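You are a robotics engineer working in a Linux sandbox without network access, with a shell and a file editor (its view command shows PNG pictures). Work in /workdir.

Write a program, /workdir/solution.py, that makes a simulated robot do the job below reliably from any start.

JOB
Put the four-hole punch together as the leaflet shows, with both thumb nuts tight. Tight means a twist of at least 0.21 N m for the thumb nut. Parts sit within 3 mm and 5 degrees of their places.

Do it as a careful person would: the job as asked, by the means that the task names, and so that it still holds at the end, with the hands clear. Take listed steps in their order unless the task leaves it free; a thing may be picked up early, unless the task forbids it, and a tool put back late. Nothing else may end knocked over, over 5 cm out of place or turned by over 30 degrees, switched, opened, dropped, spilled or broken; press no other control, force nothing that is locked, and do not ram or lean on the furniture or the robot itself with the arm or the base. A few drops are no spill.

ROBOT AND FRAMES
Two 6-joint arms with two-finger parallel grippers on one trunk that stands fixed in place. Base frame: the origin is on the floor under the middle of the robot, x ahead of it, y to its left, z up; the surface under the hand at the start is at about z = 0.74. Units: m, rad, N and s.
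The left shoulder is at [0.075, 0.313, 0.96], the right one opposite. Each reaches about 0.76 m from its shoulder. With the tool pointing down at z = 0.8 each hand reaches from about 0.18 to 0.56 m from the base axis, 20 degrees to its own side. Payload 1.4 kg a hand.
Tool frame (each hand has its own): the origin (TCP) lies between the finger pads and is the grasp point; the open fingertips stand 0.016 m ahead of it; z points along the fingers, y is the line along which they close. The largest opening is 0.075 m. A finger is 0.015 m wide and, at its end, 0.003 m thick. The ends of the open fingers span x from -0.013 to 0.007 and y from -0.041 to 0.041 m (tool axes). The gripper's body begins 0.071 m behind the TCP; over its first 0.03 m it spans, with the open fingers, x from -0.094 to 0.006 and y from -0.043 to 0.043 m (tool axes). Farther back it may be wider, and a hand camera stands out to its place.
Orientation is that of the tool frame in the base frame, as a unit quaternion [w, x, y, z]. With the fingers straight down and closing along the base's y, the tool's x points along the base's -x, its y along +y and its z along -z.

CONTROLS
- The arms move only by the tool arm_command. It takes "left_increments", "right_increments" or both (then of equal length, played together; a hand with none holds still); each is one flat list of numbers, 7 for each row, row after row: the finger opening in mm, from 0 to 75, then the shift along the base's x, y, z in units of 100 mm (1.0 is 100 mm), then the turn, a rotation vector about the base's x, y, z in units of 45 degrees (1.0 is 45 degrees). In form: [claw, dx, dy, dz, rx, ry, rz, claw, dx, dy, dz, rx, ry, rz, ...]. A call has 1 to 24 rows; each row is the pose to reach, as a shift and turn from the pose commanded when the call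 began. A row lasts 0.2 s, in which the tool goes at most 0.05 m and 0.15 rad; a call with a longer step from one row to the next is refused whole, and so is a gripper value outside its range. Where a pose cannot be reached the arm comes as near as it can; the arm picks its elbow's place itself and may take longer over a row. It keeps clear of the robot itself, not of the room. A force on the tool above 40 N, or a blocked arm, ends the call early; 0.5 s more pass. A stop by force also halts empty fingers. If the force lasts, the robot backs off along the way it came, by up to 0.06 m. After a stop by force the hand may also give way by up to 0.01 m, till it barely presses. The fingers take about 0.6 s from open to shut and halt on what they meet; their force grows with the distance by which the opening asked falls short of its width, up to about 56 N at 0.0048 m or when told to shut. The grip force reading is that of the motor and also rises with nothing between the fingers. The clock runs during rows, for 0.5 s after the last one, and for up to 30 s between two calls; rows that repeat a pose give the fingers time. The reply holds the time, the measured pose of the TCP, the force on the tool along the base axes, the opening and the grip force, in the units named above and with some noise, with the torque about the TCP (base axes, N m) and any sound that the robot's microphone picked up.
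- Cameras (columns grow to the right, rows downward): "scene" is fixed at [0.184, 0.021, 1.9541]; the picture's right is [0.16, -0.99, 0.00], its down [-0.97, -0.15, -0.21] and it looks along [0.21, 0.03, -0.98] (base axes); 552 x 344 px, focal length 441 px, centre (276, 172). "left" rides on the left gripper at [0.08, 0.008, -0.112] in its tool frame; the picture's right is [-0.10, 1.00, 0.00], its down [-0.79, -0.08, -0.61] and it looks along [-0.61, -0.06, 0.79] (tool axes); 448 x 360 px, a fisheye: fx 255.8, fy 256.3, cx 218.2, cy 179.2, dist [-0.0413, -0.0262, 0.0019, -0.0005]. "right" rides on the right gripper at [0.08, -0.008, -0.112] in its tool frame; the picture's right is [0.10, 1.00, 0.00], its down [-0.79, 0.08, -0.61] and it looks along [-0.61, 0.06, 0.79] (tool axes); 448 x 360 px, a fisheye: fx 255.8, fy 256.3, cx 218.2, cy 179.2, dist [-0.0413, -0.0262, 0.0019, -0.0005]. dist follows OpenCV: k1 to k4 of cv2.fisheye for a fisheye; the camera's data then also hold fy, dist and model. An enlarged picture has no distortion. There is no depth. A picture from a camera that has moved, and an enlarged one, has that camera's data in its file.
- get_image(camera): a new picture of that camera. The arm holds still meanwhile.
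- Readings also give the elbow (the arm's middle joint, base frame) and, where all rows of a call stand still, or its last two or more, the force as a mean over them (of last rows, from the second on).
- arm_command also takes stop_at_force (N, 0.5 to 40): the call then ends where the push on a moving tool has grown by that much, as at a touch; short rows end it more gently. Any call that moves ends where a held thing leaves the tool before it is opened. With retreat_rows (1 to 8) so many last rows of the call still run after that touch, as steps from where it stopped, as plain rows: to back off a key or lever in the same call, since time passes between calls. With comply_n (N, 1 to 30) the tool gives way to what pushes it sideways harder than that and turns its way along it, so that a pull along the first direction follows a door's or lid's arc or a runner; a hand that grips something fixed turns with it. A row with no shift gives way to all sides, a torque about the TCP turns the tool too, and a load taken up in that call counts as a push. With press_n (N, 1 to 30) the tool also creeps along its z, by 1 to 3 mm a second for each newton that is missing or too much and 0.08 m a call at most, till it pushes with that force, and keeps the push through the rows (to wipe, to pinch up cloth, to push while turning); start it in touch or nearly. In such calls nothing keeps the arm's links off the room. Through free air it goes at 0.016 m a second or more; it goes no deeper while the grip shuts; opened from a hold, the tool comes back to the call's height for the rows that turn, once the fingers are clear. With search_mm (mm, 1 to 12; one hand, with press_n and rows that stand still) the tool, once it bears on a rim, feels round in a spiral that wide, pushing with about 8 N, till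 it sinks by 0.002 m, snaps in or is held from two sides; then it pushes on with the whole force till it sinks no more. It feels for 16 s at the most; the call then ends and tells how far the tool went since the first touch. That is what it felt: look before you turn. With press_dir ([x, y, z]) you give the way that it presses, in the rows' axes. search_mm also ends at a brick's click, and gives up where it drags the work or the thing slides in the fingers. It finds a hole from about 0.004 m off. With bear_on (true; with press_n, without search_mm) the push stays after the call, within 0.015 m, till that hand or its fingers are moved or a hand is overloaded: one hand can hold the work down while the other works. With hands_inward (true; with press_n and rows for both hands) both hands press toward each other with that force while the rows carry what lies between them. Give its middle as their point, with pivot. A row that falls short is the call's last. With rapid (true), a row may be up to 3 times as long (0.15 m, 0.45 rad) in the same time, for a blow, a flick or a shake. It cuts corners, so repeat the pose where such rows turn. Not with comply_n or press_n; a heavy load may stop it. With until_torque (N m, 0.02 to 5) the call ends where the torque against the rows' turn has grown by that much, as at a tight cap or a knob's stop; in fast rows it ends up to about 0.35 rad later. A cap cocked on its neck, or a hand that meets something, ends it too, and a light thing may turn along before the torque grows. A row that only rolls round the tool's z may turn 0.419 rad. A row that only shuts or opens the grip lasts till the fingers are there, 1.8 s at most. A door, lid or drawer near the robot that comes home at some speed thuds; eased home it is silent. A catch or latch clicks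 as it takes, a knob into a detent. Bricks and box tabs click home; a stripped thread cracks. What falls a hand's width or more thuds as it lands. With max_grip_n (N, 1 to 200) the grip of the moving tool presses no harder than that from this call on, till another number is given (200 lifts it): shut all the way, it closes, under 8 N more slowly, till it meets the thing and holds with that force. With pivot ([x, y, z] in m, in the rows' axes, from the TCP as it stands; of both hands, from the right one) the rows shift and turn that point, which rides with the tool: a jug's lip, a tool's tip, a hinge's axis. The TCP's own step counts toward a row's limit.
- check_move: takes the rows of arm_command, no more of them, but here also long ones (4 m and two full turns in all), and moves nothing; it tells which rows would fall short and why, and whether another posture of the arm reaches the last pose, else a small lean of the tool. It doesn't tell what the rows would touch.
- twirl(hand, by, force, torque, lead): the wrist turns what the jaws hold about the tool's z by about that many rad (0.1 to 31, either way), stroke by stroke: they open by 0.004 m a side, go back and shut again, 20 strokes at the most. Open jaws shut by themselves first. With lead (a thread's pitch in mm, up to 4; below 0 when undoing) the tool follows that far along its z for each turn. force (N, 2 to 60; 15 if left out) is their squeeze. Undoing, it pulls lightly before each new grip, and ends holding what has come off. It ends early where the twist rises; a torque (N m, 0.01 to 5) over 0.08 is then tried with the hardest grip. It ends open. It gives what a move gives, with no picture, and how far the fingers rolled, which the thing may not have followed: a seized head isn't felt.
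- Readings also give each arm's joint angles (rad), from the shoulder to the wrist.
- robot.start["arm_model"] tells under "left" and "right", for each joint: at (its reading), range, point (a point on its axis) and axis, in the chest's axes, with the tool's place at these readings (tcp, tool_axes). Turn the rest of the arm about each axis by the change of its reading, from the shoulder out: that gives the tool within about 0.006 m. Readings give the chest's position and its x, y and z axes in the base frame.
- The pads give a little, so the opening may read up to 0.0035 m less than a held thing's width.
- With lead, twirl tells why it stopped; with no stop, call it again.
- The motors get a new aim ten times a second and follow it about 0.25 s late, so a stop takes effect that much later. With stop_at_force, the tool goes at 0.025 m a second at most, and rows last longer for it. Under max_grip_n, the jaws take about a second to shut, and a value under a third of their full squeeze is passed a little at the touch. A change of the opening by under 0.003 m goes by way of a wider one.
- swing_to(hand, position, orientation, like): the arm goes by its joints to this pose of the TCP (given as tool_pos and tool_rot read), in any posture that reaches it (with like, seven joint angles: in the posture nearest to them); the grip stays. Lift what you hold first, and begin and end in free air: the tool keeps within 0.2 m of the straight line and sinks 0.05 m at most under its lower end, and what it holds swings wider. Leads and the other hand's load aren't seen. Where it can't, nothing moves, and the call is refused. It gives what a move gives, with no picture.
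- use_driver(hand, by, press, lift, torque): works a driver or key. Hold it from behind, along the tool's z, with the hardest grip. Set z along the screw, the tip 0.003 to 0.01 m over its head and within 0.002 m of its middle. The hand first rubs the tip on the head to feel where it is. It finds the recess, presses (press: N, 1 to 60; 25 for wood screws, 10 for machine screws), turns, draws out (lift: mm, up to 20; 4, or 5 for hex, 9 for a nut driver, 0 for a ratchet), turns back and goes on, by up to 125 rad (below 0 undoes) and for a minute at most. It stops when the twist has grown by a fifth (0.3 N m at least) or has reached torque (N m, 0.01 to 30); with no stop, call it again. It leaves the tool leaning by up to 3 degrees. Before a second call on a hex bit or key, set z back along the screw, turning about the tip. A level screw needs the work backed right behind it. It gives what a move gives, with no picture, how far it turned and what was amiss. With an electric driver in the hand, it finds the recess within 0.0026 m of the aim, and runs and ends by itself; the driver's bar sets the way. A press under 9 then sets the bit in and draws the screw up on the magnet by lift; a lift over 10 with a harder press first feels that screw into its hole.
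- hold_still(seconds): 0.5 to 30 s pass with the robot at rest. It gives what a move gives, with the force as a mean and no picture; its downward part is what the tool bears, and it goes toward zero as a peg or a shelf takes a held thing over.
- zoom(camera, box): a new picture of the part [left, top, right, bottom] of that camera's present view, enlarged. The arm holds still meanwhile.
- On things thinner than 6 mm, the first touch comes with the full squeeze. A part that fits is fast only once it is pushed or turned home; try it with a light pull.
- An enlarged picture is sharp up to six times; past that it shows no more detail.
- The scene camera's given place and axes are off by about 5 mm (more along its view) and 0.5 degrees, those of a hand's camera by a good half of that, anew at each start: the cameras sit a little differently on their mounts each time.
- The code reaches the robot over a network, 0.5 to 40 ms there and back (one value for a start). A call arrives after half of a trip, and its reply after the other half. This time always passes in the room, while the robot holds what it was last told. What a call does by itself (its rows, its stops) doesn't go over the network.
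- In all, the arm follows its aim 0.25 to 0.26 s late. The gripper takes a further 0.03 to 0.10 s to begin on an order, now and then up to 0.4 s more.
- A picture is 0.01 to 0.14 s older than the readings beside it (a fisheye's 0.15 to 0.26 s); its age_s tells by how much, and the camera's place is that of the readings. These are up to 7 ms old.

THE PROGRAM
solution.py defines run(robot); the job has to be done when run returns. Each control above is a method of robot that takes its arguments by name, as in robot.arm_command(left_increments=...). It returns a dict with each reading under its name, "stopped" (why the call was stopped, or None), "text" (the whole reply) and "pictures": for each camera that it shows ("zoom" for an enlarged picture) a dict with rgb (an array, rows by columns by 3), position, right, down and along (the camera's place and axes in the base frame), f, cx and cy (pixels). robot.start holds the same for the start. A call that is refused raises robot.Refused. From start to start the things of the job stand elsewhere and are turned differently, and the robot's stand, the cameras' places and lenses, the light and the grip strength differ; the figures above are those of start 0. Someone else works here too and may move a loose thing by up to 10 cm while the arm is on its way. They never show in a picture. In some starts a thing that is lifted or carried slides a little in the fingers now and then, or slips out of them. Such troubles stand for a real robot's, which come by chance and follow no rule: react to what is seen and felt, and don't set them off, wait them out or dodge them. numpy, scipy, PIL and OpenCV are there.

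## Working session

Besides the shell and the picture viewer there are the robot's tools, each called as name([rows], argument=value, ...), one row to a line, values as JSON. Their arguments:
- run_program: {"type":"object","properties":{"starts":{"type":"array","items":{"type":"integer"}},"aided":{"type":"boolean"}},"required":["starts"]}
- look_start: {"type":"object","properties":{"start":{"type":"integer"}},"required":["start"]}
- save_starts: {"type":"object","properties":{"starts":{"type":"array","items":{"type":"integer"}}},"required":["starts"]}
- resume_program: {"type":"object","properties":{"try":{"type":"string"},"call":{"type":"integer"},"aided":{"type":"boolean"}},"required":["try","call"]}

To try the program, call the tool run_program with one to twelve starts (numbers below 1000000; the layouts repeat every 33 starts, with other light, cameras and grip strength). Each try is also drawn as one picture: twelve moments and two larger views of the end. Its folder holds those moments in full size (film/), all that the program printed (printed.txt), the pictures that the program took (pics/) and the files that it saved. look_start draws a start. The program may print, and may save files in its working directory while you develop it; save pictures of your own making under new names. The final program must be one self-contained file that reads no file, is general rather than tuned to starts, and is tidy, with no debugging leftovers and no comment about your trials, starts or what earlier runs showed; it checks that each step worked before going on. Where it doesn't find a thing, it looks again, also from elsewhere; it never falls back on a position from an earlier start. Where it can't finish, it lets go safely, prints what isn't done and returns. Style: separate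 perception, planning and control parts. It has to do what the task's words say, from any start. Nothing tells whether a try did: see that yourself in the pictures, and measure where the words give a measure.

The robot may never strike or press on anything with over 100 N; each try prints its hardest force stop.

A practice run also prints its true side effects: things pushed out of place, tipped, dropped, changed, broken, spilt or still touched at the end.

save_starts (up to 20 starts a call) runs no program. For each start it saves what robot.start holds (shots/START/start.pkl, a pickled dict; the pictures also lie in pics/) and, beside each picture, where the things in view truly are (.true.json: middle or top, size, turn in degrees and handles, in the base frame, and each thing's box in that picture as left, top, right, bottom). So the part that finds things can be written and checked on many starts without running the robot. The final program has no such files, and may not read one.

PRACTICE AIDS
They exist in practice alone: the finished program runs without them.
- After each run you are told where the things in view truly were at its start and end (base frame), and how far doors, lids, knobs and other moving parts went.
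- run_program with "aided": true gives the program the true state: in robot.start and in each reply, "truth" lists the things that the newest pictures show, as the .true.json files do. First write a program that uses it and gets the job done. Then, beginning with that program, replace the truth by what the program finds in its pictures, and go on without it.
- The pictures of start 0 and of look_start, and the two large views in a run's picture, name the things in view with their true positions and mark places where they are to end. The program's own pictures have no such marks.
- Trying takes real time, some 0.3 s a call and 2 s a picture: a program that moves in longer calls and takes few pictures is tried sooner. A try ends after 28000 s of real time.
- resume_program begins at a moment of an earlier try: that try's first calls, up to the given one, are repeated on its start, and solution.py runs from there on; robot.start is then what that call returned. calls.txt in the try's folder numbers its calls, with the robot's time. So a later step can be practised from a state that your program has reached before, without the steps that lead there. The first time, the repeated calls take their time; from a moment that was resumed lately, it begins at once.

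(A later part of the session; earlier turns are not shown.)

run_program(starts=[20,21,22,23,24,25,26,27,28,29,30,31])

```text
start 20: the program ran to its end; ended at 2001 s after 1301 calls; force stops 0; side effects: none; picture: runs/042_start20/film.png
truly, at the start (base frame, m): punch base middle [0.449, 0.004, 0.773], turned -93.0 degrees; punch die middle [0.592, 0.303, 0.748], turned -115.0 degrees; return spring middle [0.389, 0.441, 0.753], turned -4.0 degrees; punch pin middle [0.256, -0.378, 0.764], turned -79.0 degrees; punch die middle [0.387, 0.416, 0.75], turned 145.0 degrees; return spring middle [0.232, 0.28, 0.753], turned 156.0 degrees; punch pin middle [0.583, -0.056, 0.764], turned 119.0 degrees; punch die middle [0.246, 0.347, 0.748], turned -53.0 degrees; return spring middle [0.659, 0.361, 0.753], turned 53.0 degrees; punch pin middle [0.441, -0.519, 0.764], turned 179.0 degrees; punch die middle [0.591, 0.076, 0.748], turned -151.0 degrees; return spring middle [0.543, 0.036, 0.753], turned -168.0 degrees; punch pin middle [0.537, -0.331, 0.764], turned 152.0 degrees; spacer collar middle [0.518, 0.384, 0.752], turned 147.0 degrees; spacer collar middle [0.293, 0.483, 0.746], turned 116.0 degrees; paper bed middle [0.433, 0.231, 0.749], turned 0.0 degrees
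truly, at the end (base frame, m): punch base middle [0.449, 0.004, 0.773], turned -93.0 degrees; return spring middle [0.464, 0.043, 0.806], turned 36.0 degrees; punch pin middle [0.455, -0.116, 0.806], turned 43.0 degrees; punch die middle [0.455, -0.117, 0.759], turned 33.0 degrees; return spring middle [0.468, 0.124, 0.806], turned -122.0 degrees; punch die middle [0.469, 0.123, 0.759], turned -171.0 degrees; punch pin middle [0.46, -0.036, 0.806], turned -128.0 degrees; punch die middle [0.46, -0.037, 0.759], turned 175.0 degrees; return spring middle [0.459, -0.037, 0.806], turned 166.0 degrees; punch pin middle [0.464, 0.044, 0.806], turned -161.0 degrees; spacer collar middle [0.453, -0.154, 0.774], turned 79.0 degrees; spacer collar middle [0.471, 0.161, 0.774], turned -14.0 degrees; paper bed middle [0.455, 0.003, 0.767], turned -93.0 degrees; guide bar middle [0.461, 0.004, 0.788], turned 87.0 degrees; press bar middle [0.462, 0.003, 0.836], turned 87.0 degrees; thumb nut middle [0.471, 0.161, 0.802], turned 6.0 degrees
Not finished: call cap. Still to be fitted: handle bar.

start 21: the program ran to its end; ended at 1655 s after 956 calls; force stops 0; side effects: none; picture: runs/042_start21/film.png
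truly, at the start (base frame, m): punch base middle [0.433, -0.049, 0.773], turned -92.0 degrees; punch die middle [0.684, 0.223, 0.748], turned -169.0 degrees; return spring middle [0.564, 0.396, 0.753], turned 101.0 degrees; punch pin middle [0.307, -0.517, 0.764], turned -168.0 degrees; punch die middle [0.58, -0.04, 0.748], turned 99.0 degrees; return spring middle [0.547, 0.127, 0.753], turned -138.0 degrees; punch pin middle [0.635, -0.217, 0.764], turned 104.0 degrees; punch die middle [0.325, 0.258, 0.748], turned 38.0 degrees; return spring middle [0.672, 0.399, 0.753], turned 168.0 degrees; punch pin middle [0.45, -0.36, 0.764], turned -109.0 degrees; punch die middle [0.454, 0.469, 0.748], turned 169.0 degrees; return spring middle [0.568, 0.25, 0.753], turned -122.0 degrees; punch pin middle [0.364, -0.329, 0.764], turned 101.0 degrees; spacer collar middle [0.544, 0.441, 0.746], turned 6.0 degrees; spacer collar middle [0.333, 0.042, 0.746], turned -40.0 degrees; paper bed middle [0.476, 0.191, 0.749], turned 0.0 degrees
truly, at the end (base frame, m): punch base middle [0.433, -0.049, 0.773], turned -92.0 degrees; punch die middle [0.443, -0.17, 0.759], turned 148.0 degrees; return spring middle [0.447, -0.009, 0.806], turned 44.0 degrees; punch pin middle [0.446, -0.089, 0.806], turned -122.0 degrees; punch die middle [0.446, -0.089, 0.759], turned 101.0 degrees; return spring middle [0.446, -0.09, 0.806], turned -157.0 degrees; punch pin middle [0.45, 0.071, 0.806], turned 128.0 degrees; punch die middle [0.45, 0.071, 0.759], turned -67.0 degrees; return spring middle [0.444, -0.17, 0.806], turned 96.0 degrees; punch pin middle [0.449, -0.009, 0.806], turned -64.0 degrees; punch die middle [0.447, -0.009, 0.759], turned 100.0 degrees; return spring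 middle [0.45, 0.072, 0.806], turned -152.0 degrees; punch pin middle [0.443, -0.17, 0.806], turned 54.0 degrees; spacer collar middle [0.452, 0.109, 0.774], turned -37.0 degrees; spacer collar middle [0.441, -0.207, 0.774], turned -86.0 degrees; paper bed middle [0.44, -0.05, 0.767], turned -92.0 degrees
The punch is put together, and both thumb nuts are tight.

start 22: the program ran to its end; ended at 1415 s after 904 calls; force stops 0; side effects: none; picture: runs/042_start22/film.png
truly, at the start (base frame, m): punch base middle [0.455, -0.071, 0.773], turned 40.0 degrees; punch die middle [0.238, 0.296, 0.748], turned 110.0 degrees; return spring middle [0.316, 0.387, 0.753], turned 32.0 degrees; punch pin middle [0.583, -0.568, 0.764], turned 54.0 degrees; punch die middle [0.601, 0.111, 0.748], turned -13.0 degrees; return spring middle [0.497, 0.425, 0.753], turned -91.0 degrees; punch pin middle [0.282, -0.542, 0.764], turned 42.0 degrees; punch die middle [0.391, 0.451, 0.748], turned 100.0 degrees; return spring middle [0.276, 0.267, 0.753], turned 18.0 degrees; punch pin middle [0.509, -0.527, 0.764], turned -107.0 degrees; punch die middle [0.601, 0.301, 0.748], turned 104.0 degrees; return spring middle [0.573, 0.392, 0.753], turned -27.0 degrees; punch pin middle [0.325, -0.479, 0.77], turned 64.0 degrees; spacer collar middle [0.266, 0.339, 0.746], turned -137.0 degrees; spacer collar middle [0.449, 0.247, 0.746], turned -95.0 degrees; paper bed middle [0.43, 0.188, 0.749], turned 0.0 degrees
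truly, at the end (base frame, m): punch base middle [0.455, -0.071, 0.773], turned 40.0 degrees; punch die middle [0.478, -0.035, 0.759], turned 175.0 degrees; return spring middle [0.316, 0.387, 0.753], turned 32.0 degrees; punch pin middle [0.583, -0.568, 0.764], turned 54.0 degrees; return spring middle [0.497, 0.425, 0.753], turned -91.0 degrees; punch pin middle [0.282, -0.542, 0.764], turned 42.0 degrees; punch die middle [0.416, -0.087, 0.759], turned 30.0 degrees; return spring middle [0.276, 0.267, 0.753], turned 18.0 degrees; punch pin middle [0.509, -0.527, 0.764], turned -107.0 degrees; punch die middle [0.354, -0.137, 0.759], turned 37.0 degrees; return spring middle [0.573, 0.392, 0.753], turned -27.0 degrees; punch pin middle [0.324, -0.482, 0.77], turned 64.0 degrees; spacer collar middle [0.569, 0.04, 0.774], turned 116.0 degrees; spacer collar middle [0.325, -0.162, 0.774], turned -100.0 degrees; paper bed middle [0.452, -0.066, 0.767], turned 40.0 degrees; guide bar middle [0.447, -0.062, 0.788], turned 40.0 degrees
Not finished: a part can't be brought to its seat. Still to be fitted: thumb nut, spring, pin, handle bar.

start 23: the program ran to its end; ended at 1973 s after 1207 calls; force stops 0; side effects: none; picture: runs/042_start23/film.png
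truly, at the start (base frame, m): punch base middle [0.397, 0.097, 0.773], turned 133.0 degrees; punch die middle [0.526, 0.539, 0.748], turned 89.0 degrees; return spring middle [0.714, 0.384, 0.753], turned 13.0 degrees; punch pin middle [0.21, -0.355, 0.764], turned 38.0 degrees; punch die middle [0.194, 0.568, 0.748], turned -140.0 degrees; return spring middle [0.473, 0.528, 0.747], turned -2.0 degrees; punch pin middle [0.422, -0.296, 0.77], turned -172.0 degrees; punch die middle [0.511, 0.59, 0.748], turned 7.0 degrees; return spring middle [0.548, 0.408, 0.753], turned 70.0 degrees; punch pin middle [0.628, -0.285, 0.764], turned 97.0 degrees; punch die middle [0.633, 0.315, 0.748], turned 160.0 degrees; return spring middle [0.578, 0.358, 0.753], turned 10.0 degrees; punch pin middle [0.422, -0.362, 0.764], turned 67.0 degrees; spacer collar middle [0.342, 0.4, 0.746], turned 137.0 degrees; spacer collar middle [0.614, 0.432, 0.746], turned 7.0 degrees; paper bed middle [0.363, 0.338, 0.749], turned 1.0 degrees
truly, at the end (base frame, m): punch base middle [0.397, 0.097, 0.773], turned 133.0 degrees; punch die middle [0.36, 0.117, 0.759], turned 30.0 degrees; return spring middle [0.415, 0.058, 0.806], turned -24.0 degrees; punch pin middle [0.415, 0.058, 0.806], turned 176.0 degrees; punch die middle [0.305, 0.175, 0.759], turned 137.0 degrees; return spring middle [0.47, 0.0, 0.806], turned 27.0 degrees; punch pin middle [0.47, 0.0, 0.806], turned -149.0 degrees; punch die middle [0.415, 0.06, 0.759], turned -64.0 degrees; return spring middle [0.304, 0.173, 0.806], turned -118.0 degrees; punch pin middle [0.305, 0.175, 0.806], turned 97.0 degrees; punch die middle [0.47, 0.001, 0.759], turned 125.0 degrees; return spring middle [0.359, 0.117, 0.806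], turned -32.0 degrees; punch pin middle [0.36, 0.117, 0.806], turned 125.0 degrees; spacer collar middle [0.279, 0.204, 0.774], turned -164.0 degrees; spacer collar middle [0.496, -0.027, 0.774], turned -38.0 degrees; paper bed middle [0.393, 0.093, 0.767], turned 133.0 degrees
The punch is put together, and both thumb nuts are tight.

start 24: the program ran to its end; ended at 1804 s after 1300 calls; force stops 0; side effects: none; picture: runs/042_start24/film.png
truly, at the start (base frame, m): punch base middle [0.47, -0.048, 0.773], turned -88.0 degrees; punch die middle [0.568, 0.099, 0.748], turned -170.0 degrees; return spring middle [0.392, 0.244, 0.753], turned 21.0 degrees; punch pin middle [0.484, -0.394, 0.77], turned 41.0 degrees; punch die middle [0.401, 0.37, 0.748], turned -84.0 degrees; return spring middle [0.599, 0.41, 0.753], turned -161.0 degrees; punch pin middle [0.418, -0.572, 0.764], turned 149.0 degrees; punch die middle [0.749, 0.23, 0.748], turned 135.0 degrees; return spring middle [0.51, 0.428, 0.753], turned 153.0 degrees; punch pin middle [0.454, -0.359, 0.746], turned -174.0 degrees; punch die middle [0.445, 0.331, 0.754], turned 162.0 degrees; return spring middle [0.325, 0.403, 0.753], turned 96.0 degrees; punch pin middle [0.5, -0.474, 0.75], turned -174.0 degrees; spacer collar middle [0.354, 0.304, 0.75], turned 48.0 degrees; spacer collar middle [0.569, 0.349, 0.752], turned 104.0 degrees; paper bed middle [0.48, 0.188, 0.749], turned 0.0 degrees
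truly, at the end (base frame, m): punch base middle [0.47, -0.048, 0.773], turned -88.0 degrees; punch die middle [0.484, -0.087, 0.759], turned 175.0 degrees; return spring middle [0.48, -0.008, 0.806], turned -5.0 degrees; punch pin middle [0.481, -0.008, 0.806], turned 85.0 degrees; punch die middle [0.478, 0.073, 0.759], turned -88.0 degrees; punch die middle [0.487, -0.167, 0.759], turned 93.0 degrees; return spring middle [0.485, -0.088, 0.806], turned 96.0 degrees; punch pin middle [0.484, -0.087, 0.806], turned -170.0 degrees; punch die middle [0.481, -0.007, 0.759], turned 157.0 degrees; return spring middle [0.477, 0.073, 0.806], turned 134.0 degrees; punch pin middle [0.5, -0.474, 0.75], turned -174.0 degrees; spacer collar middle [0.476, 0.11, 0.774], turned 123.0 degrees; paper bed middle [0.476, -0.048, 0.767], turned -88.0 degrees; guide bar middle [0.483, -0.048, 0.788], turned 92.0 degrees; press bar middle [0.495, -0.32, 0.751], turned -4.0 degrees; thumb nut middle [0.489, -0.205, 0.802], turned 135.0 degrees
Not finished: call cap. Still to be fitted: pin, handle bar.

start 25: the program ran to its end; ended at 1361 s after 795 calls; force stops 0; side effects: none; picture: runs/042_start25/film.png
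truly, at the start (base frame, m): punch base middle [0.469, -0.038, 0.773], turned -91.0 degrees; punch die middle [0.341, 0.075, 0.748], turned 90.0 degrees; return spring middle [0.567, 0.085, 0.753], turned -154.0 degrees; punch pin middle [0.413, -0.549, 0.764], turned 17.0 degrees; punch die middle [0.54, 0.25, 0.748], turned -40.0 degrees; return spring middle [0.446, 0.457, 0.753], turned 40.0 degrees; punch pin middle [0.624, -0.093, 0.764], turned -58.0 degrees; punch die middle [0.462, 0.418, 0.748], turned -136.0 degrees; return spring middle [0.375, 0.392, 0.753], turned -40.0 degrees; punch pin middle [0.619, -0.5, 0.764], turned -100.0 degrees; punch die middle [0.611, 0.113, 0.748], turned -89.0 degrees; return spring middle [0.321, 0.342, 0.753], turned 127.0 degrees; punch pin middle [0.631, -0.178, 0.764], turned -121.0 degrees; spacer collar middle [0.589, 0.404, 0.746], turned 81.0 degrees; spacer collar middle [0.561, 0.357, 0.752], turned -136.0 degrees; paper bed middle [0.475, 0.192, 0.749], turned 0.0 degrees
truly, at the end (base frame, m): punch base middle [0.469, -0.038, 0.773], turned -91.0 degrees; punch die middle [0.48, -0.158, 0.759], turned 47.0 degrees; return spring middle [0.482, -0.158, 0.806], turned -130.0 degrees; punch pin middle [0.481, -0.158, 0.806], turned 106.0 degrees; punch die middle [0.482, 0.002, 0.759], turned -24.0 degrees; return spring middle [0.482, -0.077, 0.806], turned -24.0 degrees; punch pin middle [0.484, 0.082, 0.806], turned -63.0 degrees; punch die middle [0.484, 0.082, 0.759], turned 2.0 degrees; return spring middle [0.483, 0.001, 0.806], turned -84.0 degrees; punch pin middle [0.483, 0.002, 0.806], turned -27.0 degrees; punch die middle [0.482, -0.078, 0.759], turned -109.0 degrees; return spring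 middle [0.484, 0.081, 0.806], turned 180.0 degrees; punch pin middle [0.482, -0.078, 0.806], turned -100.0 degrees; spacer collar middle [0.48, -0.196, 0.774], turned 15.0 degrees; spacer collar middle [0.485, 0.12, 0.774], turned -130.0 degrees; paper bed middle [0.475, -0.038, 0.767], turned -91.0 degrees
The punch is put together, and both thumb nuts are tight.

start 26: the program ran to its end; ended at 1635 s after 1136 calls; force stops 0; side effects: none; picture: runs/042_start26/film.png
truly, at the start (base frame, m): punch base middle [0.387, 0.049, 0.773], turned -89.0 degrees; punch die middle [0.184, 0.203, 0.748], turned 68.0 degrees; return spring middle [0.44, 0.542, 0.753], turned 129.0 degrees; punch pin middle [0.653, -0.164, 0.764], turned 154.0 degrees; punch die middle [0.245, 0.534, 0.748], turned -145.0 degrees; return spring middle [0.207, 0.367, 0.753], turned -86.0 degrees; punch pin middle [0.432, -0.316, 0.77], turned 151.0 degrees; punch die middle [0.287, 0.346, 0.748], turned -136.0 degrees; return spring middle [0.539, 0.35, 0.753], turned -95.0 degrees; punch pin middle [0.43, -0.452, 0.764], turned 71.0 degrees; punch die middle [0.334, 0.56, 0.748], turned -52.0 degrees; return spring middle [0.292, 0.116, 0.753], turned -139.0 degrees; punch pin middle [0.475, -0.066, 0.764], turned 25.0 degrees; spacer collar middle [0.545, 0.438, 0.746], turned 7.0 degrees; spacer collar middle [0.231, 0.042, 0.746], turned 58.0 degrees; paper bed middle [0.38, 0.288, 0.749], turned 0.0 degrees
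truly, at the end (base frame, m): punch base middle [0.387, 0.049, 0.773], turned -89.0 degrees; punch die middle [0.402, -0.07, 0.759], turned 125.0 degrees; return spring middle [0.397, 0.09, 0.806], turned 56.0 degrees; punch pin middle [0.398, 0.09, 0.806], turned -151.0 degrees; punch die middle [0.4, 0.009, 0.759], turned -6.0 degrees; return spring middle [0.4, 0.012, 0.806], turned 146.0 degrees; punch pin middle [0.402, -0.07, 0.806], turned 168.0 degrees; punch die middle [0.396, 0.17, 0.759], turned 172.0 degrees; return spring middle [0.402, -0.071, 0.806], turned -143.0 degrees; punch pin middle [0.399, 0.01, 0.806], turned 164.0 degrees; punch die middle [0.398, 0.09, 0.759], turned -6.0 degrees; return spring middle [0.396, 0.171, 0.806], turned -178.0 degrees; punch pin middle [0.396, 0.171, 0.806], turned 45.0 degrees; spacer collar middle [0.404, -0.108, 0.774], turned -44.0 degrees; spacer collar middle [0.396, 0.208, 0.774], turned -44.0 degrees; paper bed middle [0.392, 0.049, 0.767], turned -89.0 degrees
The punch is put together, and both thumb nuts are tight.

start 27: the program ran to its end; ended at 1558 s after 989 calls; force stops 0; side effects: none; picture: runs/042_start27/film.png
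truly, at the start (base frame, m): punch base middle [0.39, 0.058, 0.773], turned -95.0 degrees; punch die middle [0.486, 0.342, 0.748], turned 22.0 degrees; return spring middle [0.492, 0.181, 0.753], turned -123.0 degrees; punch pin middle [0.542, 0.006, 0.764], turned -43.0 degrees; punch die middle [0.598, 0.162, 0.748], turned 102.0 degrees; return spring middle [0.595, 0.423, 0.753], turned -117.0 degrees; punch pin middle [0.343, -0.282, 0.77], turned 82.0 degrees; punch die middle [0.647, 0.325, 0.748], turned 157.0 degrees; return spring middle [0.547, 0.135, 0.753], turned -70.0 degrees; punch pin middle [0.623, -0.357, 0.764], turned -13.0 degrees; punch die middle [0.486, 0.032, 0.748], turned 56.0 degrees; return spring middle [0.445, 0.558, 0.753], turned 129.0 degrees; punch pin middle [0.463, -0.355, 0.77], turned -173.0 degrees; spacer collar middle [0.695, 0.359, 0.746], turned -19.0 degrees; spacer collar middle [0.249, 0.056, 0.746], turned -37.0 degrees; paper bed middle [0.43, 0.288, 0.749], turned 0.0 degrees
truly, at the end (base frame, m): punch base middle [0.39, 0.058, 0.773], turned -95.0 degrees; punch die middle [0.413, 0.176, 0.759], turned -147.0 degrees; return spring middle [0.414, 0.177, 0.806], turned -140.0 degrees; punch pin middle [0.414, 0.177, 0.806], turned -30.0 degrees; punch die middle [0.399, 0.017, 0.759], turned 77.0 degrees; return spring middle [0.392, -0.061, 0.806], turned -158.0 degrees; punch pin middle [0.407, 0.098, 0.806], turned 136.0 degrees; punch die middle [0.392, -0.063, 0.759], turned 110.0 degrees; return spring middle [0.399, 0.017, 0.806], turned -99.0 degrees; punch pin middle [0.4, 0.018, 0.806], turned 38.0 degrees; punch die middle [0.406, 0.097, 0.759], turned 21.0 degrees; return spring middle [0.406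, 0.098, 0.806], turned 53.0 degrees; punch pin middle [0.393, -0.062, 0.806], turned -129.0 degrees; spacer collar middle [0.388, -0.101, 0.774], turned -78.0 degrees; spacer collar middle [0.417, 0.215, 0.774], turned 72.0 degrees; paper bed middle [0.396, 0.058, 0.767], turned -95.0 degrees
The punch is put together, and both thumb nuts are tight.

start 28: the program ran to its end; ended at 927 s after 860 calls; force stops 0; side effects: none; picture: runs/042_start28/film.png
truly, at the start (base frame, m): punch base middle [0.475, -0.136, 0.773], turned -91.0 degrees; punch die middle [0.449, 0.277, 0.748], turned -136.0 degrees; return spring middle [0.32, 0.214, 0.753], turned 56.0 degrees; punch pin middle [0.463, -0.553, 0.77], turned 67.0 degrees; punch die middle [0.61, 0.164, 0.748], turned -116.0 degrees; return spring middle [0.369, 0.025, 0.753], turned -8.0 degrees; punch pin middle [0.72, -0.512, 0.764], turned 55.0 degrees; punch die middle [0.324, 0.154, 0.748], turned 148.0 degrees; return spring middle [0.682, 0.284, 0.753], turned -162.0 degrees; punch pin middle [0.569, -0.574, 0.77], turned -106.0 degrees; punch die middle [0.739, 0.229, 0.748], turned 153.0 degrees; return spring middle [0.642, 0.307, 0.753], turned 128.0 degrees; punch pin middle [0.393, -0.345, 0.764], turned 138.0 degrees; spacer collar middle [0.375, -0.154, 0.746], turned -178.0 degrees; spacer collar middle [0.54, 0.225, 0.752], turned 166.0 degrees; paper bed middle [0.48, 0.088, 0.749], turned 0.0 degrees
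truly, at the end (base frame, m): punch base middle [0.475, -0.136, 0.773], turned -91.0 degrees; punch die middle [0.489, -0.016, 0.759], turned 144.0 degrees; return spring middle [0.32, 0.214, 0.753], turned 56.0 degrees; punch pin middle [0.463, -0.553, 0.77], turned 67.0 degrees; punch die middle [0.488, -0.097, 0.759], turned -111.0 degrees; return spring middle [0.369, 0.025, 0.753], turned -8.0 degrees; punch pin middle [0.72, -0.512, 0.764], turned 55.0 degrees; punch die middle [0.487, -0.177, 0.759], turned 106.0 degrees; return spring middle [0.682, 0.284, 0.753], turned -162.0 degrees; punch pin middle [0.569, -0.574, 0.77], turned -106.0 degrees; punch die middle [0.806, 0.214, 0.749], turned 66.0 degrees; return spring middle [0.642, 0.307, 0.753], turned 128.0 degrees; punch pin middle [0.393, -0.345, 0.764], turned 138.0 degrees; spacer collar middle [0.375, -0.154, 0.746], turned -178.0 degrees; spacer collar middle [0.54, 0.225, 0.752], turned 166.0 degrees; paper bed middle [0.48, 0.088, 0.749], turned 0.0 degrees
Not finished: no die is within reach. Still to be fitted: die, paper bed, collar, guide bar, thumb nut, spring, pin, handle bar.

start 29: the program ran to its end; ended at 1485 s after 897 calls; force stops 0; side effects: none; picture: runs/042_start29/film.png
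truly, at the start (base frame, m): punch base middle [0.447, 0.093, 0.773], turned -92.0 degrees; punch die middle [0.243, 0.462, 0.748], turned 122.0 degrees; return spring middle [0.59, 0.44, 0.753], turned 112.0 degrees; punch pin middle [0.501, -0.393, 0.764], turned -42.0 degrees; punch die middle [0.553, 0.272, 0.748], turned 9.0 degrees; return spring middle [0.522, 0.552, 0.753], turned 29.0 degrees; punch pin middle [0.371, -0.261, 0.77], turned -131.0 degrees; punch die middle [0.539, 0.062, 0.748], turned 83.0 degrees; return spring middle [0.484, 0.554, 0.753], turned 167.0 degrees; punch pin middle [0.583, -0.066, 0.764], turned 84.0 degrees; punch die middle [0.541, 0.178, 0.748], turned -96.0 degrees; return spring middle [0.491, 0.399, 0.753], turned 48.0 degrees; punch pin middle [0.688, -0.206, 0.764], turned -51.0 degrees; spacer collar middle [0.347, 0.57, 0.746], turned -84.0 degrees; spacer collar middle [0.326, 0.23, 0.746], turned 160.0 degrees; paper bed middle [0.423, 0.335, 0.749], turned 3.0 degrees
truly, at the end (base frame, m): punch base middle [0.447, 0.093, 0.773], turned -92.0 degrees; punch die middle [0.464, 0.213, 0.759], turned 8.0 degrees; return spring middle [0.456, -0.027, 0.806], turned 63.0 degrees; punch pin middle [0.458, 0.053, 0.806], turned 7.0 degrees; punch die middle [0.461, 0.133, 0.759], turned -35.0 degrees; return spring middle [0.458, 0.053, 0.806], turned -40.0 degrees; punch pin middle [0.455, -0.027, 0.806], turned -103.0 degrees; punch die middle [0.456, -0.027, 0.759], turned 41.0 degrees; return spring middle [0.461, 0.133, 0.806], turned 100.0 degrees; punch pin middle [0.461, 0.133, 0.806], turned 111.0 degrees; punch die middle [0.459, 0.053, 0.759], turned -128.0 degrees; return spring middle [0.464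, 0.213, 0.806], turned -137.0 degrees; punch pin middle [0.464, 0.213, 0.806], turned -11.0 degrees; spacer collar middle [0.455, -0.065, 0.774], turned -176.0 degrees; spacer collar middle [0.466, 0.251, 0.774], turned -135.0 degrees; paper bed middle [0.453, 0.092, 0.767], turned -92.0 degrees
The punch is put together, and both thumb nuts are tight.

start 30: the program ran to its end; ended at 2001 s after 1173 calls; force stops 0; side effects: none; picture: runs/042_start30/film.png
truly, at the start (base frame, m): punch base middle [0.461, -0.058, 0.773], turned -89.0 degrees; punch die middle [0.443, 0.422, 0.748], turned -123.0 degrees; return spring middle [0.48, 0.242, 0.753], turned 84.0 degrees; punch pin middle [0.442, -0.392, 0.77], turned -53.0 degrees; punch die middle [0.37, -0.046, 0.748], turned -18.0 degrees; return spring middle [0.527, 0.242, 0.753], turned 74.0 degrees; punch pin middle [0.655, -0.176, 0.764], turned 139.0 degrees; punch die middle [0.491, 0.317, 0.755], turned -174.0 degrees; return spring middle [0.659, -0.014, 0.753], turned 21.0 degrees; punch pin middle [0.561, -0.547, 0.764], turned 21.0 degrees; punch die middle [0.616, 0.471, 0.748], turned 95.0 degrees; return spring middle [0.693, 0.298, 0.753], turned -69.0 degrees; punch pin middle [0.354, -0.106, 0.764], turned -122.0 degrees; spacer collar middle [0.652, 0.258, 0.746], turned 64.0 degrees; spacer collar middle [0.619, 0.434, 0.746], turned -2.0 degrees; paper bed middle [0.482, 0.179, 0.749], turned 3.0 degrees
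truly, at the end (base frame, m): punch base middle [0.461, -0.058, 0.773], turned -89.0 degrees; punch die middle [0.471, 0.062, 0.759], turned 163.0 degrees; return spring middle [0.472, 0.064, 0.806], turned -117.0 degrees; punch pin middle [0.474, -0.098, 0.806], turned 36.0 degrees; punch die middle [0.476, -0.178, 0.759], turned 24.0 degrees; return spring middle [0.473, -0.019, 0.806], turned 49.0 degrees; punch pin middle [0.472, 0.062, 0.806], turned 170.0 degrees; punch die middle [0.474, -0.097, 0.759], turned -131.0 degrees; return spring middle [0.477, -0.177, 0.806], turned -17.0 degrees; punch pin middle [0.473, -0.018, 0.806], turned 87.0 degrees; punch die middle [0.473, -0.018, 0.759], turned 19.0 degrees; return spring middle [0.473, -0.097, 0.806], turned -109.0 degrees; punch pin middle [0.476, -0.178, 0.806], turned -126.0 degrees; spacer collar middle [0.477, -0.215, 0.774], turned 47.0 degrees; spacer collar middle [0.471, 0.1, 0.774], turned -43.0 degrees; paper bed middle [0.466, -0.058, 0.767], turned -89.0 degrees
The punch is put together, and both thumb nuts are tight.

start 31: the program ran to its end; ended at 1581 s after 930 calls; force stops 0; side effects: none; picture: runs/042_start31/film.png
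truly, at the start (base frame, m): punch base middle [0.426, 0.06, 0.773], turned -92.0 degrees; punch die middle [0.258, 0.163, 0.748], turned -168.0 degrees; return spring middle [0.608, 0.475, 0.753], turned -158.0 degrees; punch pin middle [0.584, -0.131, 0.764], turned -147.0 degrees; punch die middle [0.588, 0.337, 0.748], turned -84.0 degrees; return spring middle [0.369, 0.518, 0.753], turned -81.0 degrees; punch pin middle [0.419, -0.425, 0.764], turned 11.0 degrees; punch die middle [0.302, 0.516, 0.748], turned -174.0 degrees; return spring middle [0.575, 0.1, 0.753], turned -26.0 degrees; punch pin middle [0.523, -0.306, 0.77], turned 84.0 degrees; punch die middle [0.281, 0.451, 0.748], turned -103.0 degrees; return spring middle [0.622, 0.408, 0.753], turned -4.0 degrees; punch pin middle [0.505, -0.042, 0.764], turned 71.0 degrees; spacer collar middle [0.422, 0.354, 0.746], turned -77.0 degrees; spacer collar middle [0.436, 0.574, 0.746], turned -21.0 degrees; paper bed middle [0.39, 0.29, 0.749], turned 0.0 degrees
truly, at the end (base frame, m): punch base middle [0.426, 0.06, 0.773], turned -92.0 degrees; punch die middle [0.443, 0.179, 0.759], turned 147.0 degrees; return spring middle [0.436, -0.061, 0.806], turned 137.0 degrees; punch pin middle [0.44, 0.099, 0.806], turned -109.0 degrees; punch die middle [0.436, -0.061, 0.759], turned -102.0 degrees; return spring middle [0.444, 0.18, 0.806], turned -122.0 degrees; punch pin middle [0.435, -0.061, 0.806], turned 77.0 degrees; punch die middle [0.438, 0.019, 0.759], turned -165.0 degrees; return spring middle [0.441, 0.099, 0.806], turned -28.0 degrees; punch pin middle [0.438, 0.019, 0.806], turned 104.0 degrees; punch die middle [0.441, 0.099, 0.759], turned -85.0 degrees; return spring middle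 [0.438, 0.019, 0.806], turned -53.0 degrees; punch pin middle [0.442, 0.179, 0.806], turned 88.0 degrees; spacer collar middle [0.434, -0.099, 0.774], turned 155.0 degrees; spacer collar middle [0.444, 0.217, 0.774], turned -91.0 degrees; paper bed middle [0.433, 0.059, 0.767], turned -92.0 degrees
The punch is put together, and both thumb nuts are tight.
```

```bash
cd /workdir; for s in 20 21 22 23 24 25 26 27 28 29 30 31; do cp runs/042_start$s/log.txt dev/logs/042_$s.txt; done; du -sh runs; cat dev/ev.sh; for s in 20 22 24 28; do echo == $s; grep "PICK\|SETBACK\|FAILED\|DOUBT\|lost at\|found" runs/042_start$s/log.txt | cut -c12-130; done
```

```text
4.2G	runs
#!/bin/bash
# ev.sh RUN START : condensed events
grep -E "PICK|SETBACK|SEATED|FAILED|DESYNC|stopped in|END" /workdir/runs/$1_start$2/log.txt | sed 's/reply arm_command.*stopped in/STOP/; s/; the commanded.*//' | cut -c1-150 | awk '{k=$4$5$6$7$8$9$10; if (k!=p) print; p=k}' | grep -v "SEATED" 
== 20
 108 PICK die left [242.9 350.4 750.9] tilt 0 cost 1.1 pitch 0 elbow 2.28 final
 131 PICK die left [590.7 307.  748.6] tilt 0 cost 2.8 pitch 22 elbow 0.96 final
 154 PICK die left [591.   79.1 748.8] tilt 0 cost 4.4 pitch 30 elbow 0.84 final
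 182 PICK die left [383.8 419.9 749.8] tilt 95 cost 27.9 pitch 28 elbow 1.33 relay
 194 SETBACK the die can't be put down as it is held
 204 PICK die right [314.   -0.  749.1] tilt 90 cost 16.5 pitch 23 elbow 0.92 relay
 221 PICK die right [336.   -0.  748.5] tilt 0 cost 1.1 pitch 0 elbow 1.37 final
 249 PICK paper bed left [431.  233.4 749.2] tilt 0 cost 2.7 pitch 15 elbow 1.72 final
 289 SETBACK the paper bed doesn't sit right
 289 SETBACK no paper bed is within reach
 338 found paper bed [455.4   1.9 764.7] tilt 2 no truth
 344 SETBACK no paper bed is within reach
 393 found paper bed [456.4   4.8 764. ] tilt 1 no truth
 399 SETBACK no paper bed is within reach
 450 found paper bed [455.8   4.  763.6] tilt 2 no truth
 455 PICK collar left [289.  485.5 747.1] tilt 0 cost 2.2 pitch 0 elbow 1.82 final
 477 PICK collar left [515.1 386.9 752.2] tilt 3 cost 8.1 pitch 39 elbow 1.80 final
 504 PICK guide bar right [ 443.9 -222.   748. ] tilt 0 cost 2.1 pitch 15 elbow 1.73 final
 536 PICK thumb nut right [ 379.2 -463.9  746.5] tilt 0 cost 1.0 pitch 0 elbow 1.55 final
 728 PICK thumb nut right [ 471.9 -474.8  746.5] tilt 0 cost 6.7 pitch 15 elbow 1.42 relay
 747 PICK thumb nut left [274.   34.  746.5] tilt 0 cost 1.1 pitch 0 elbow 1.55 final
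 841 PICK spring left [229.5 283.1 753. ] tilt 0 cost 1.2 pitch 0 elbow 2.36 final
 867 PICK spring left [387.4 444.8 753.1] tilt 0 cost 1.7 pitch 0 elbow 1.48 final
 893 PICK spring left [542.9  38.7 753.5] tilt 0 cost 3.3 pitch 23 elbow 0.78 final
 916 PICK spring left [656.6 366.4 753. ] tilt 0 cost 6.0 pitch 30 elbow 0.59 final
 945 PICK pin right [ 257.7 -378.1  767. ] tilt 0 cost 1.1 pitch 0 elbow 2.21 final
 974 PICK pin right [ 444.7 -518.1  764.8] tilt 0 cost 1.9 pitch 15 elbow 1.41 final
1002 PICK pin right [ 540.2 -328.9  764.5] tilt 0 cost 3.0 pitch 22 elbow 1.39 final
1030 PICK pin right [583.  -52.7 765.2] tilt 0 cost 6.3 pitch 37 elbow 1.12 final
1055 PICK handle bar right [ 444.4 -276.8  750. ] tilt 0 cost 3.0 pitch 23 elbow 1.93 final
1182 SETBACK the handle bar doesn't go into its seat
1260 PICK handle bar right [ 405. -270.  750.] tilt 0 cost 3.3 pitch 23 elbow 2.10 final
1300 FAILED call cap
== 22
 108 PICK die left [392.1 453.8 749. ] tilt 0 cost 2.9 pitch 22 elbow 1.92 final
 145 PICK die left [603.1 302.2 748.5] tilt 0 cost 3.3 pitch 23 elbow 0.80 final
 171 PICK die left [238.6 298.8 749. ] tilt 0 cost 3.5 pitch 15 elbow 2.05 final
 197 PICK die left [601.  113.5 748.5] tilt 0 cost 4.7 pitch 30 elbow 0.81 final
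 223 PICK paper bed left [430.6 189.6 749.2] tilt 0 cost 7.0 pitch 8 elbow 1.46 relay
 241 PICK paper bed right [364.9  25.1 749.2] tilt 0 cost 1.3 pitch 8 elbow 1.14 final
 274 SETBACK the paper bed doesn't sit right
 274 SETBACK no paper bed is within reach
 323 found paper bed [452.2 -64.  768.1] tilt 0 no truth
 330 SETBACK no paper bed is within reach
 379 found paper bed [454.7 -64.7 761.1] tilt 14 no truth
 384 PICK collar left [449.3 248.8 746.5] tilt 0 cost 4.3 pitch 23 elbow 1.71 final
 410 PICK collar left [267.1 341.  746.5] tilt 0 cost 6.0 pitch 30 elbow 2.49 final
 437 PICK guide bar right [ 416.  -279.6  748. ] tilt 0 cost 1.2 pitch 8 elbow 1.70 final
 537 SETBACK the guide bar isn't seen on its seat
 586 found guide bar [370.3 -26.4 751.1] tilt 6 no truth
 586 PICK guide bar right [370.3 -26.4 751.1] tilt 6 cost 1.3 pitch 10 elbow 1.34 final
 617 PICK thumb nut right [ 441.4 -391.8  751.2] tilt 4 cost 0.8 pitch 4 elbow 1.59 final
 710 PICK thumb nut right [ 634.1 -389.   746.5] tilt 0 cost -20.7 pitch 20 elbow 0.69 rake
 726 PICK thumb nut right [ 581.9 -378.7  746.5] tilt 0 cost -20.5 pitch 15 elbow 0.95 rake
 741 PICK thumb nut right [ 546.9 -385.2  751.3] tilt 0 cost -21.4 pitch 10 elbow 1.07 rake
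 746 SETBACK the thumb nut lies differently
 749 PICK thumb nut right [ 549.4 -373.7  746.5] tilt 0 cost -21.2 pitch 15 elbow 0.85 rake
 763 PICK thumb nut right [ 501.5 -374.8  751.2] tilt 0 cost -21.7 pitch 0 elbow 1.05 rake
 767 SETBACK the thumb nut lies differently
 770 PICK thumb nut right [ 514.4 -373.6  746.9] tilt 3 cost -21.3 pitch 10 elbow 1.02 rake
 784 PICK thumb nut right [ 473.  -371.5  751. ] tilt 0 cost -21.8 pitch 0 elbow 1.27 rake
 798 PICK thumb nut right [ 434.5 -365.   752.4] tilt 0 cost -21.8 pitch 5 elbow 1.39 rake
 812 PICK thumb nut right [ 394.6 -371.4  751.5] tilt 0 cost -22.0 pitch 0 elbow 1.64 rake
 826 PICK thumb nut right [ 359.4 -382.8  748.9] tilt 0 cost -22.0 pitch 0 elbow 1.69 rake
 840 PICK thumb nut right [ 308.  -374.6  751.6] tilt 0 cost -22.1 pitch 0 elbow 2.00 rake
 854 PICK thumb nut right [ 277.9 -402.1  746.5] tilt 0 cost -22.1 pitch 0 elbow 2.08 rake
 868 PICK thumb nut right [ 246.2 -434.8  751.8] tilt 0 cost -22.0 pitch 0 elbow 2.23 rake
 882 PICK thumb nut right [ 244.9 -480.3  751.5] tilt 0 cost -22.0 pitch 0 elbow 1.99 rake
 886 SETBACK the thumb nut lies differently
 889 PICK thumb nut right [ 255.9 -476.1  747.3] tilt 0 cost -21.9 pitch 0 elbow 2.06 rake
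 903 FAILED a part can't be brought to its seat
== 24
 108 PICK die left [400.2 371.  748.5] tilt 0 cost 1.4 pitch 7 elbow 1.74 final
 131 PICK die left [444.4 331.  753.3] tilt 0 cost 2.9 pitch 15 elbow 1.70 final
 154 PICK die left [565.4  99.  754.4] tilt 0 cost 4.5 pitch 30 elbow 1.16 final
 179 PICK die left [742.5 227.4 753.1] tilt 0 cost 11.4 pitch 53 elbow 0.73 final
 202 PICK paper bed left [479.2 186.1 749.2] tilt 0 cost 3.9 pitch 23 elbow 1.63 final
 242 PICK collar left [353.8 302.9 750.2] tilt 25 cost 2.5 pitch 17 elbow 2.20 final
 267 PICK collar left [570.5 348.9 747.9] tilt 0 cost -18.1 pitch 0 elbow 0.80 rake
 282 PICK collar left [552.2 370.  753.4] tilt 28 cost 8.0 pitch 35 elbow 1.34 relay
 286 SETBACK the collar lies differently
 289 PICK collar left [552.6 370.6 749. ] tilt 17 cost 8.3 pitch 36 elbow 0.93 relay
 307 PICK collar right [310. -70. 746.] tilt 0 cost 2.3 pitch 0 elbow 1.55 final
 329 PICK guide bar right [381.4 -30.9 748. ] tilt 0 cost 2.4 pitch 15 elbow 1.43 final
 360 PICK thumb nut right [ 309.  -154.7  749.3] tilt 0 cost 1.2 pitch 0 elbow 1.82 final
 449 PICK thumb nut right [ 365.8 -234.9  746.5] tilt 0 cost 6.8 pitch 8 elbow 1.86 relay
 466 PICK thumb nut left [288.  -34.  746.5] tilt 0 cost 1.3 pitch 0 elbow 1.39 final
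 553 PICK spring left [323.2 402.6 753.5] tilt 0 cost 1.6 pitch 0 elbow 1.90 final
 579 PICK spring left [391.6 240.7 753.2] tilt 0 cost 2.8 pitch 22 elbow 2.10 final
 605 PICK spring left [508.4 427.1 753.1] tilt 0 cost 4.6 pitch 30 elbow 1.63 final
 628 PICK spring left [599.9 408.5 753. ] tilt 0 cost 8.6 pitch 45 elbow 1.51 final
 656 PICK pin right [ 417.4 -573.2  769.4] tilt 0 cost 1.6 pitch 7 elbow 1.02 final
 682 PICK pin right [ 453.6 -361.4  751.7] tilt 81 cost 29.3 pitch 24 elbow 1.74 relay
 698 PICK pin right [ 342.  -210.   746.4] tilt 82 cost 10.8 pitch 31 elbow 2.09 final
 727 SETBACK no pin is within reach
 776 found pin [ 482.3 -395.8  770. ] tilt 0 no truth
 827 PICK pin right [ 482.3 -395.8  770. ] tilt 0 cost 2.9 pitch 22 elbow 1.55 final
 855 SETBACK no pin is within reach
 954 SETBACK no pin is within reach
1054 found pin [486.8  88.8 749.1] tilt 74 no truth
1054 SETBACK no pin is within reach
1153 SETBACK no pin is within reach
1252 SETBACK no pin is within reach
1300 FAILED call cap
== 28
 108 PICK die right [321.9 152.8 748.6] tilt 0 cost 2.2 pitch 15 elbow 0.68 final
 133 PICK die left [448.3 276.4 750.8] tilt 0 cost 3.2 pitch 22 elbow 1.82 final
 161 PICK die left [608.6 164.8 748.8] tilt 0 cost 5.6 pitch 30 elbow 0.83 final
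 184 PICK die left [735.3 229.4 749. ] tilt 0 cost 7.8 pitch 53 elbow 0.63 relay
 191 SETBACK the fingers missed the die
 243 found die [740.7 238.5 748.7] tilt 0 no truth
 243 found pin [ 488.6 -302.5  782.5] tilt 180 no truth
 243 PICK die left [740.7 238.5 748.7] tilt 0 cost 11.6 pitch 53 elbow 0.66 relay
 250 SETBACK the fingers missed the die
 302 found die [821.9 213.3 750. ] tilt 81 no truth
 302 SETBACK no die is within reach
 351 found die [442.4 -33.8 767. ] tilt 54 no truth
 352 PICK die right [442.4 -33.8 767. ] tilt 54 cost 1.3 pitch 47 elbow 1.71 final
 361 SETBACK the die has gone from its place
 463 found die [810.5 214.7 749.1] tilt 0 no truth
 463 SETBACK no die is within reach
 512 found die [ 439.8 -243.   767.3] tilt 90 no truth
 513 PICK die right [ 439.8 -243.   767.3] tilt 90 cost 15.2 pitch 37 elbow 2.20 relay
 521 SETBACK the die lies differently
 524 PICK die right [ 428.4 -120.3  749.4] tilt 49 cost -8.9 pitch 0 elbow 1.21 rake
 532 SETBACK the die lies differently
 535 PICK die right [438.3 -11.3 766.2] tilt 0 cost 1.4 pitch 0 elbow 0.98 final
 543 SETBACK the die has gone from its place
 595 found die [807.4 216.8 750.2] tilt 83 no truth
 596 PICK die left [807.4 216.8 750.2] tilt 83 cost 74.1 pitch 65 elbow 0.36 rake
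 611 SETBACK no die is within reach
 660 found die [ 464.6 -325.9  748.9] tilt 23 no truth
 661 PICK die right [ 464.6 -325.9  749.8] tilt 23 cost 3.3 pitch 8 elbow 1.42 final
 669 SETBACK the die has gone from its place
 721 found die [449.4  46.3 748.8] tilt 28 no truth
 722 PICK die left [449.4  46.3 749.9] tilt 28 cost -9.1 pitch 10 elbow 0.91 rake
 730 SETBACK the die lies differently
 734 PICK die right [434.9  94.6 754.1] tilt 0 cost 3.7 pitch 22 elbow 0.70 final
 743 SETBACK the die has gone from its place
 797 found die [440.1 -69.3 765.8] tilt 60 no truth
 798 PICK die right [440.1 -69.3 766.7] tilt 60 cost 2.2 pitch 53 elbow 1.86 final
 807 SETBACK the die has gone from its place
 859 found die [442.   44.  748.3] tilt 180 no truth
 859 SETBACK no die is within reach
 859 FAILED no die is within reach
```

```bash
cd /workdir && for s in 21 23 25 26 27 29 30 31; do echo == $s; grep "rake$\|relay$\|SETBACK\|FAILED\|DOUBT\|lost at\|found\|nut turns\|search_seats" runs/042_start$s/log.txt | cut -c12-120; done; grep -c "  pull" runs/042_*/log.txt | cut -c10-
```

```text
== 21
 498   nut turns 5.4
 505 PICK thumb nut right [ 518.1 -548.8  746.8] tilt 0 cost 7.0 pitch 23 elbow 1.06 relay
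 633   nut turns 5.9
 870 PICK handle bar right [ 671.3 -439.9  750. ] tilt 0 cost 2.2 pitch 35 elbow 0.67 rake
 881 PICK handle bar right [ 645.8 -445.9  750.5] tilt 0 cost 23.3 pitch 53 elbow 0.47 relay
== 23
 200 PICK paper bed left [363.6 340.7 749.2] tilt 0 cost 15.4 pitch 8 elbow 1.87 relay
 217 PICK paper bed left [443.9 236.5 749.2] tilt 0 cost 9.9 pitch 30 elbow 1.94 relay
 349 PICK thumb nut right [ 461.8 -381.1  747.5] tilt 0 cost 6.2 pitch 15 elbow 1.57 relay
 453   nut turns 5.5
 673   nut turns 5.8
1013 SETBACK the handle bar doesn't go into its seat
== 25
 439   nut turns 5.6
 525   nut turns 5.2
== 26
 158 SETBACK no die is within reach
 207 found die [183.6 204.8 750. ] tilt 0 no truth
 207 found die [355.   65.8 766.3] tilt 64 no truth
 215 SETBACK the die lies differently
 226 SETBACK the die has gone from its place
 278 found die [245.1 536.4 748.7] tilt 0 no truth
 286 SETBACK the die lies differently
 313 SETBACK no die is within reach
 363 found die [ 863.4 -382.8  755. ] tilt 30 no truth
 363 SETBACK no die is within reach
 412 found die [379.2 251.1 750.5] tilt 151 no truth
 413 PICK die left [379.2 251.1 751.8] tilt 151 cost 35.0 pitch 32 elbow 1.89 relay
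 421 SETBACK the die has gone from its place
 523 SETBACK no die is within reach
 573 found die [182.9 203.3 748.5] tilt 0 no truth
 782   nut turns 5.3
 789 PICK thumb nut right [ 562.5 -155.1  746.8] tilt 0 cost 6.5 pitch 23 elbow 1.06 relay
 886   nut turns 5.3
== 27
 416   nut turns 5.1
 423 PICK thumb nut right [571.3 -64.8 746.5] tilt 0 cost 6.7 pitch 30 elbow 1.00 relay
 644   nut turns 6.0
 833 SETBACK no pin is within reach
 932 found pin [ 342.9 -279.1  770.3] tilt 0 no truth
== 29
 322 SETBACK the right arm was stopped: stopped in row 6 (right hand): the held thing left the tool; the comm
 322  lost at [ 274.4 -239.7  775.6] from [ 273.5 -240.2  747.7] opening 0.0001
 411   nut turns 5.2
 418 PICK thumb nut right [ 402.3 -394.9  749.6] tilt 0 cost 6.5 pitch 15 elbow 1.84 relay
 633   nut turns 5.8
== 30
 117 SETBACK the die lies differently
 122 PICK die left [423.2 -22.9 769.8] tilt 116 cost 14.6 pitch 29 elbow 1.45 relay
 131 SETBACK the die lies differently
 210 PICK die left [492.1 318.8 754.3] tilt 87 cost 17.0 pitch 41 elbow 1.01 relay
 324 PICK collar left [652.4 257.5 746. ] tilt 0 cost 8.2 pitch 38 elbow 0.96 relay
 602   nut turns 6.1
 609 PICK thumb nut right [ 721.9 -325.1  746.5] tilt 0 cost 8.0 pitch 53 elbow 0.73 relay
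 720   nut turns 5.9
 988 SETBACK the pin doesn't go into its seat
== 31
 406   nut turns 5.3
 634   nut turns 6.2
start20/log.txt:2
start21/log.txt:4
start22/log.txt:1
start23/log.txt:2
start24/log.txt:2
start25/log.txt:2
start26/log.txt:2
start27/log.txt:3
start28/log.txt:0
start29/log.txt:3
start30/log.txt:2
start31/log.txt:3
```

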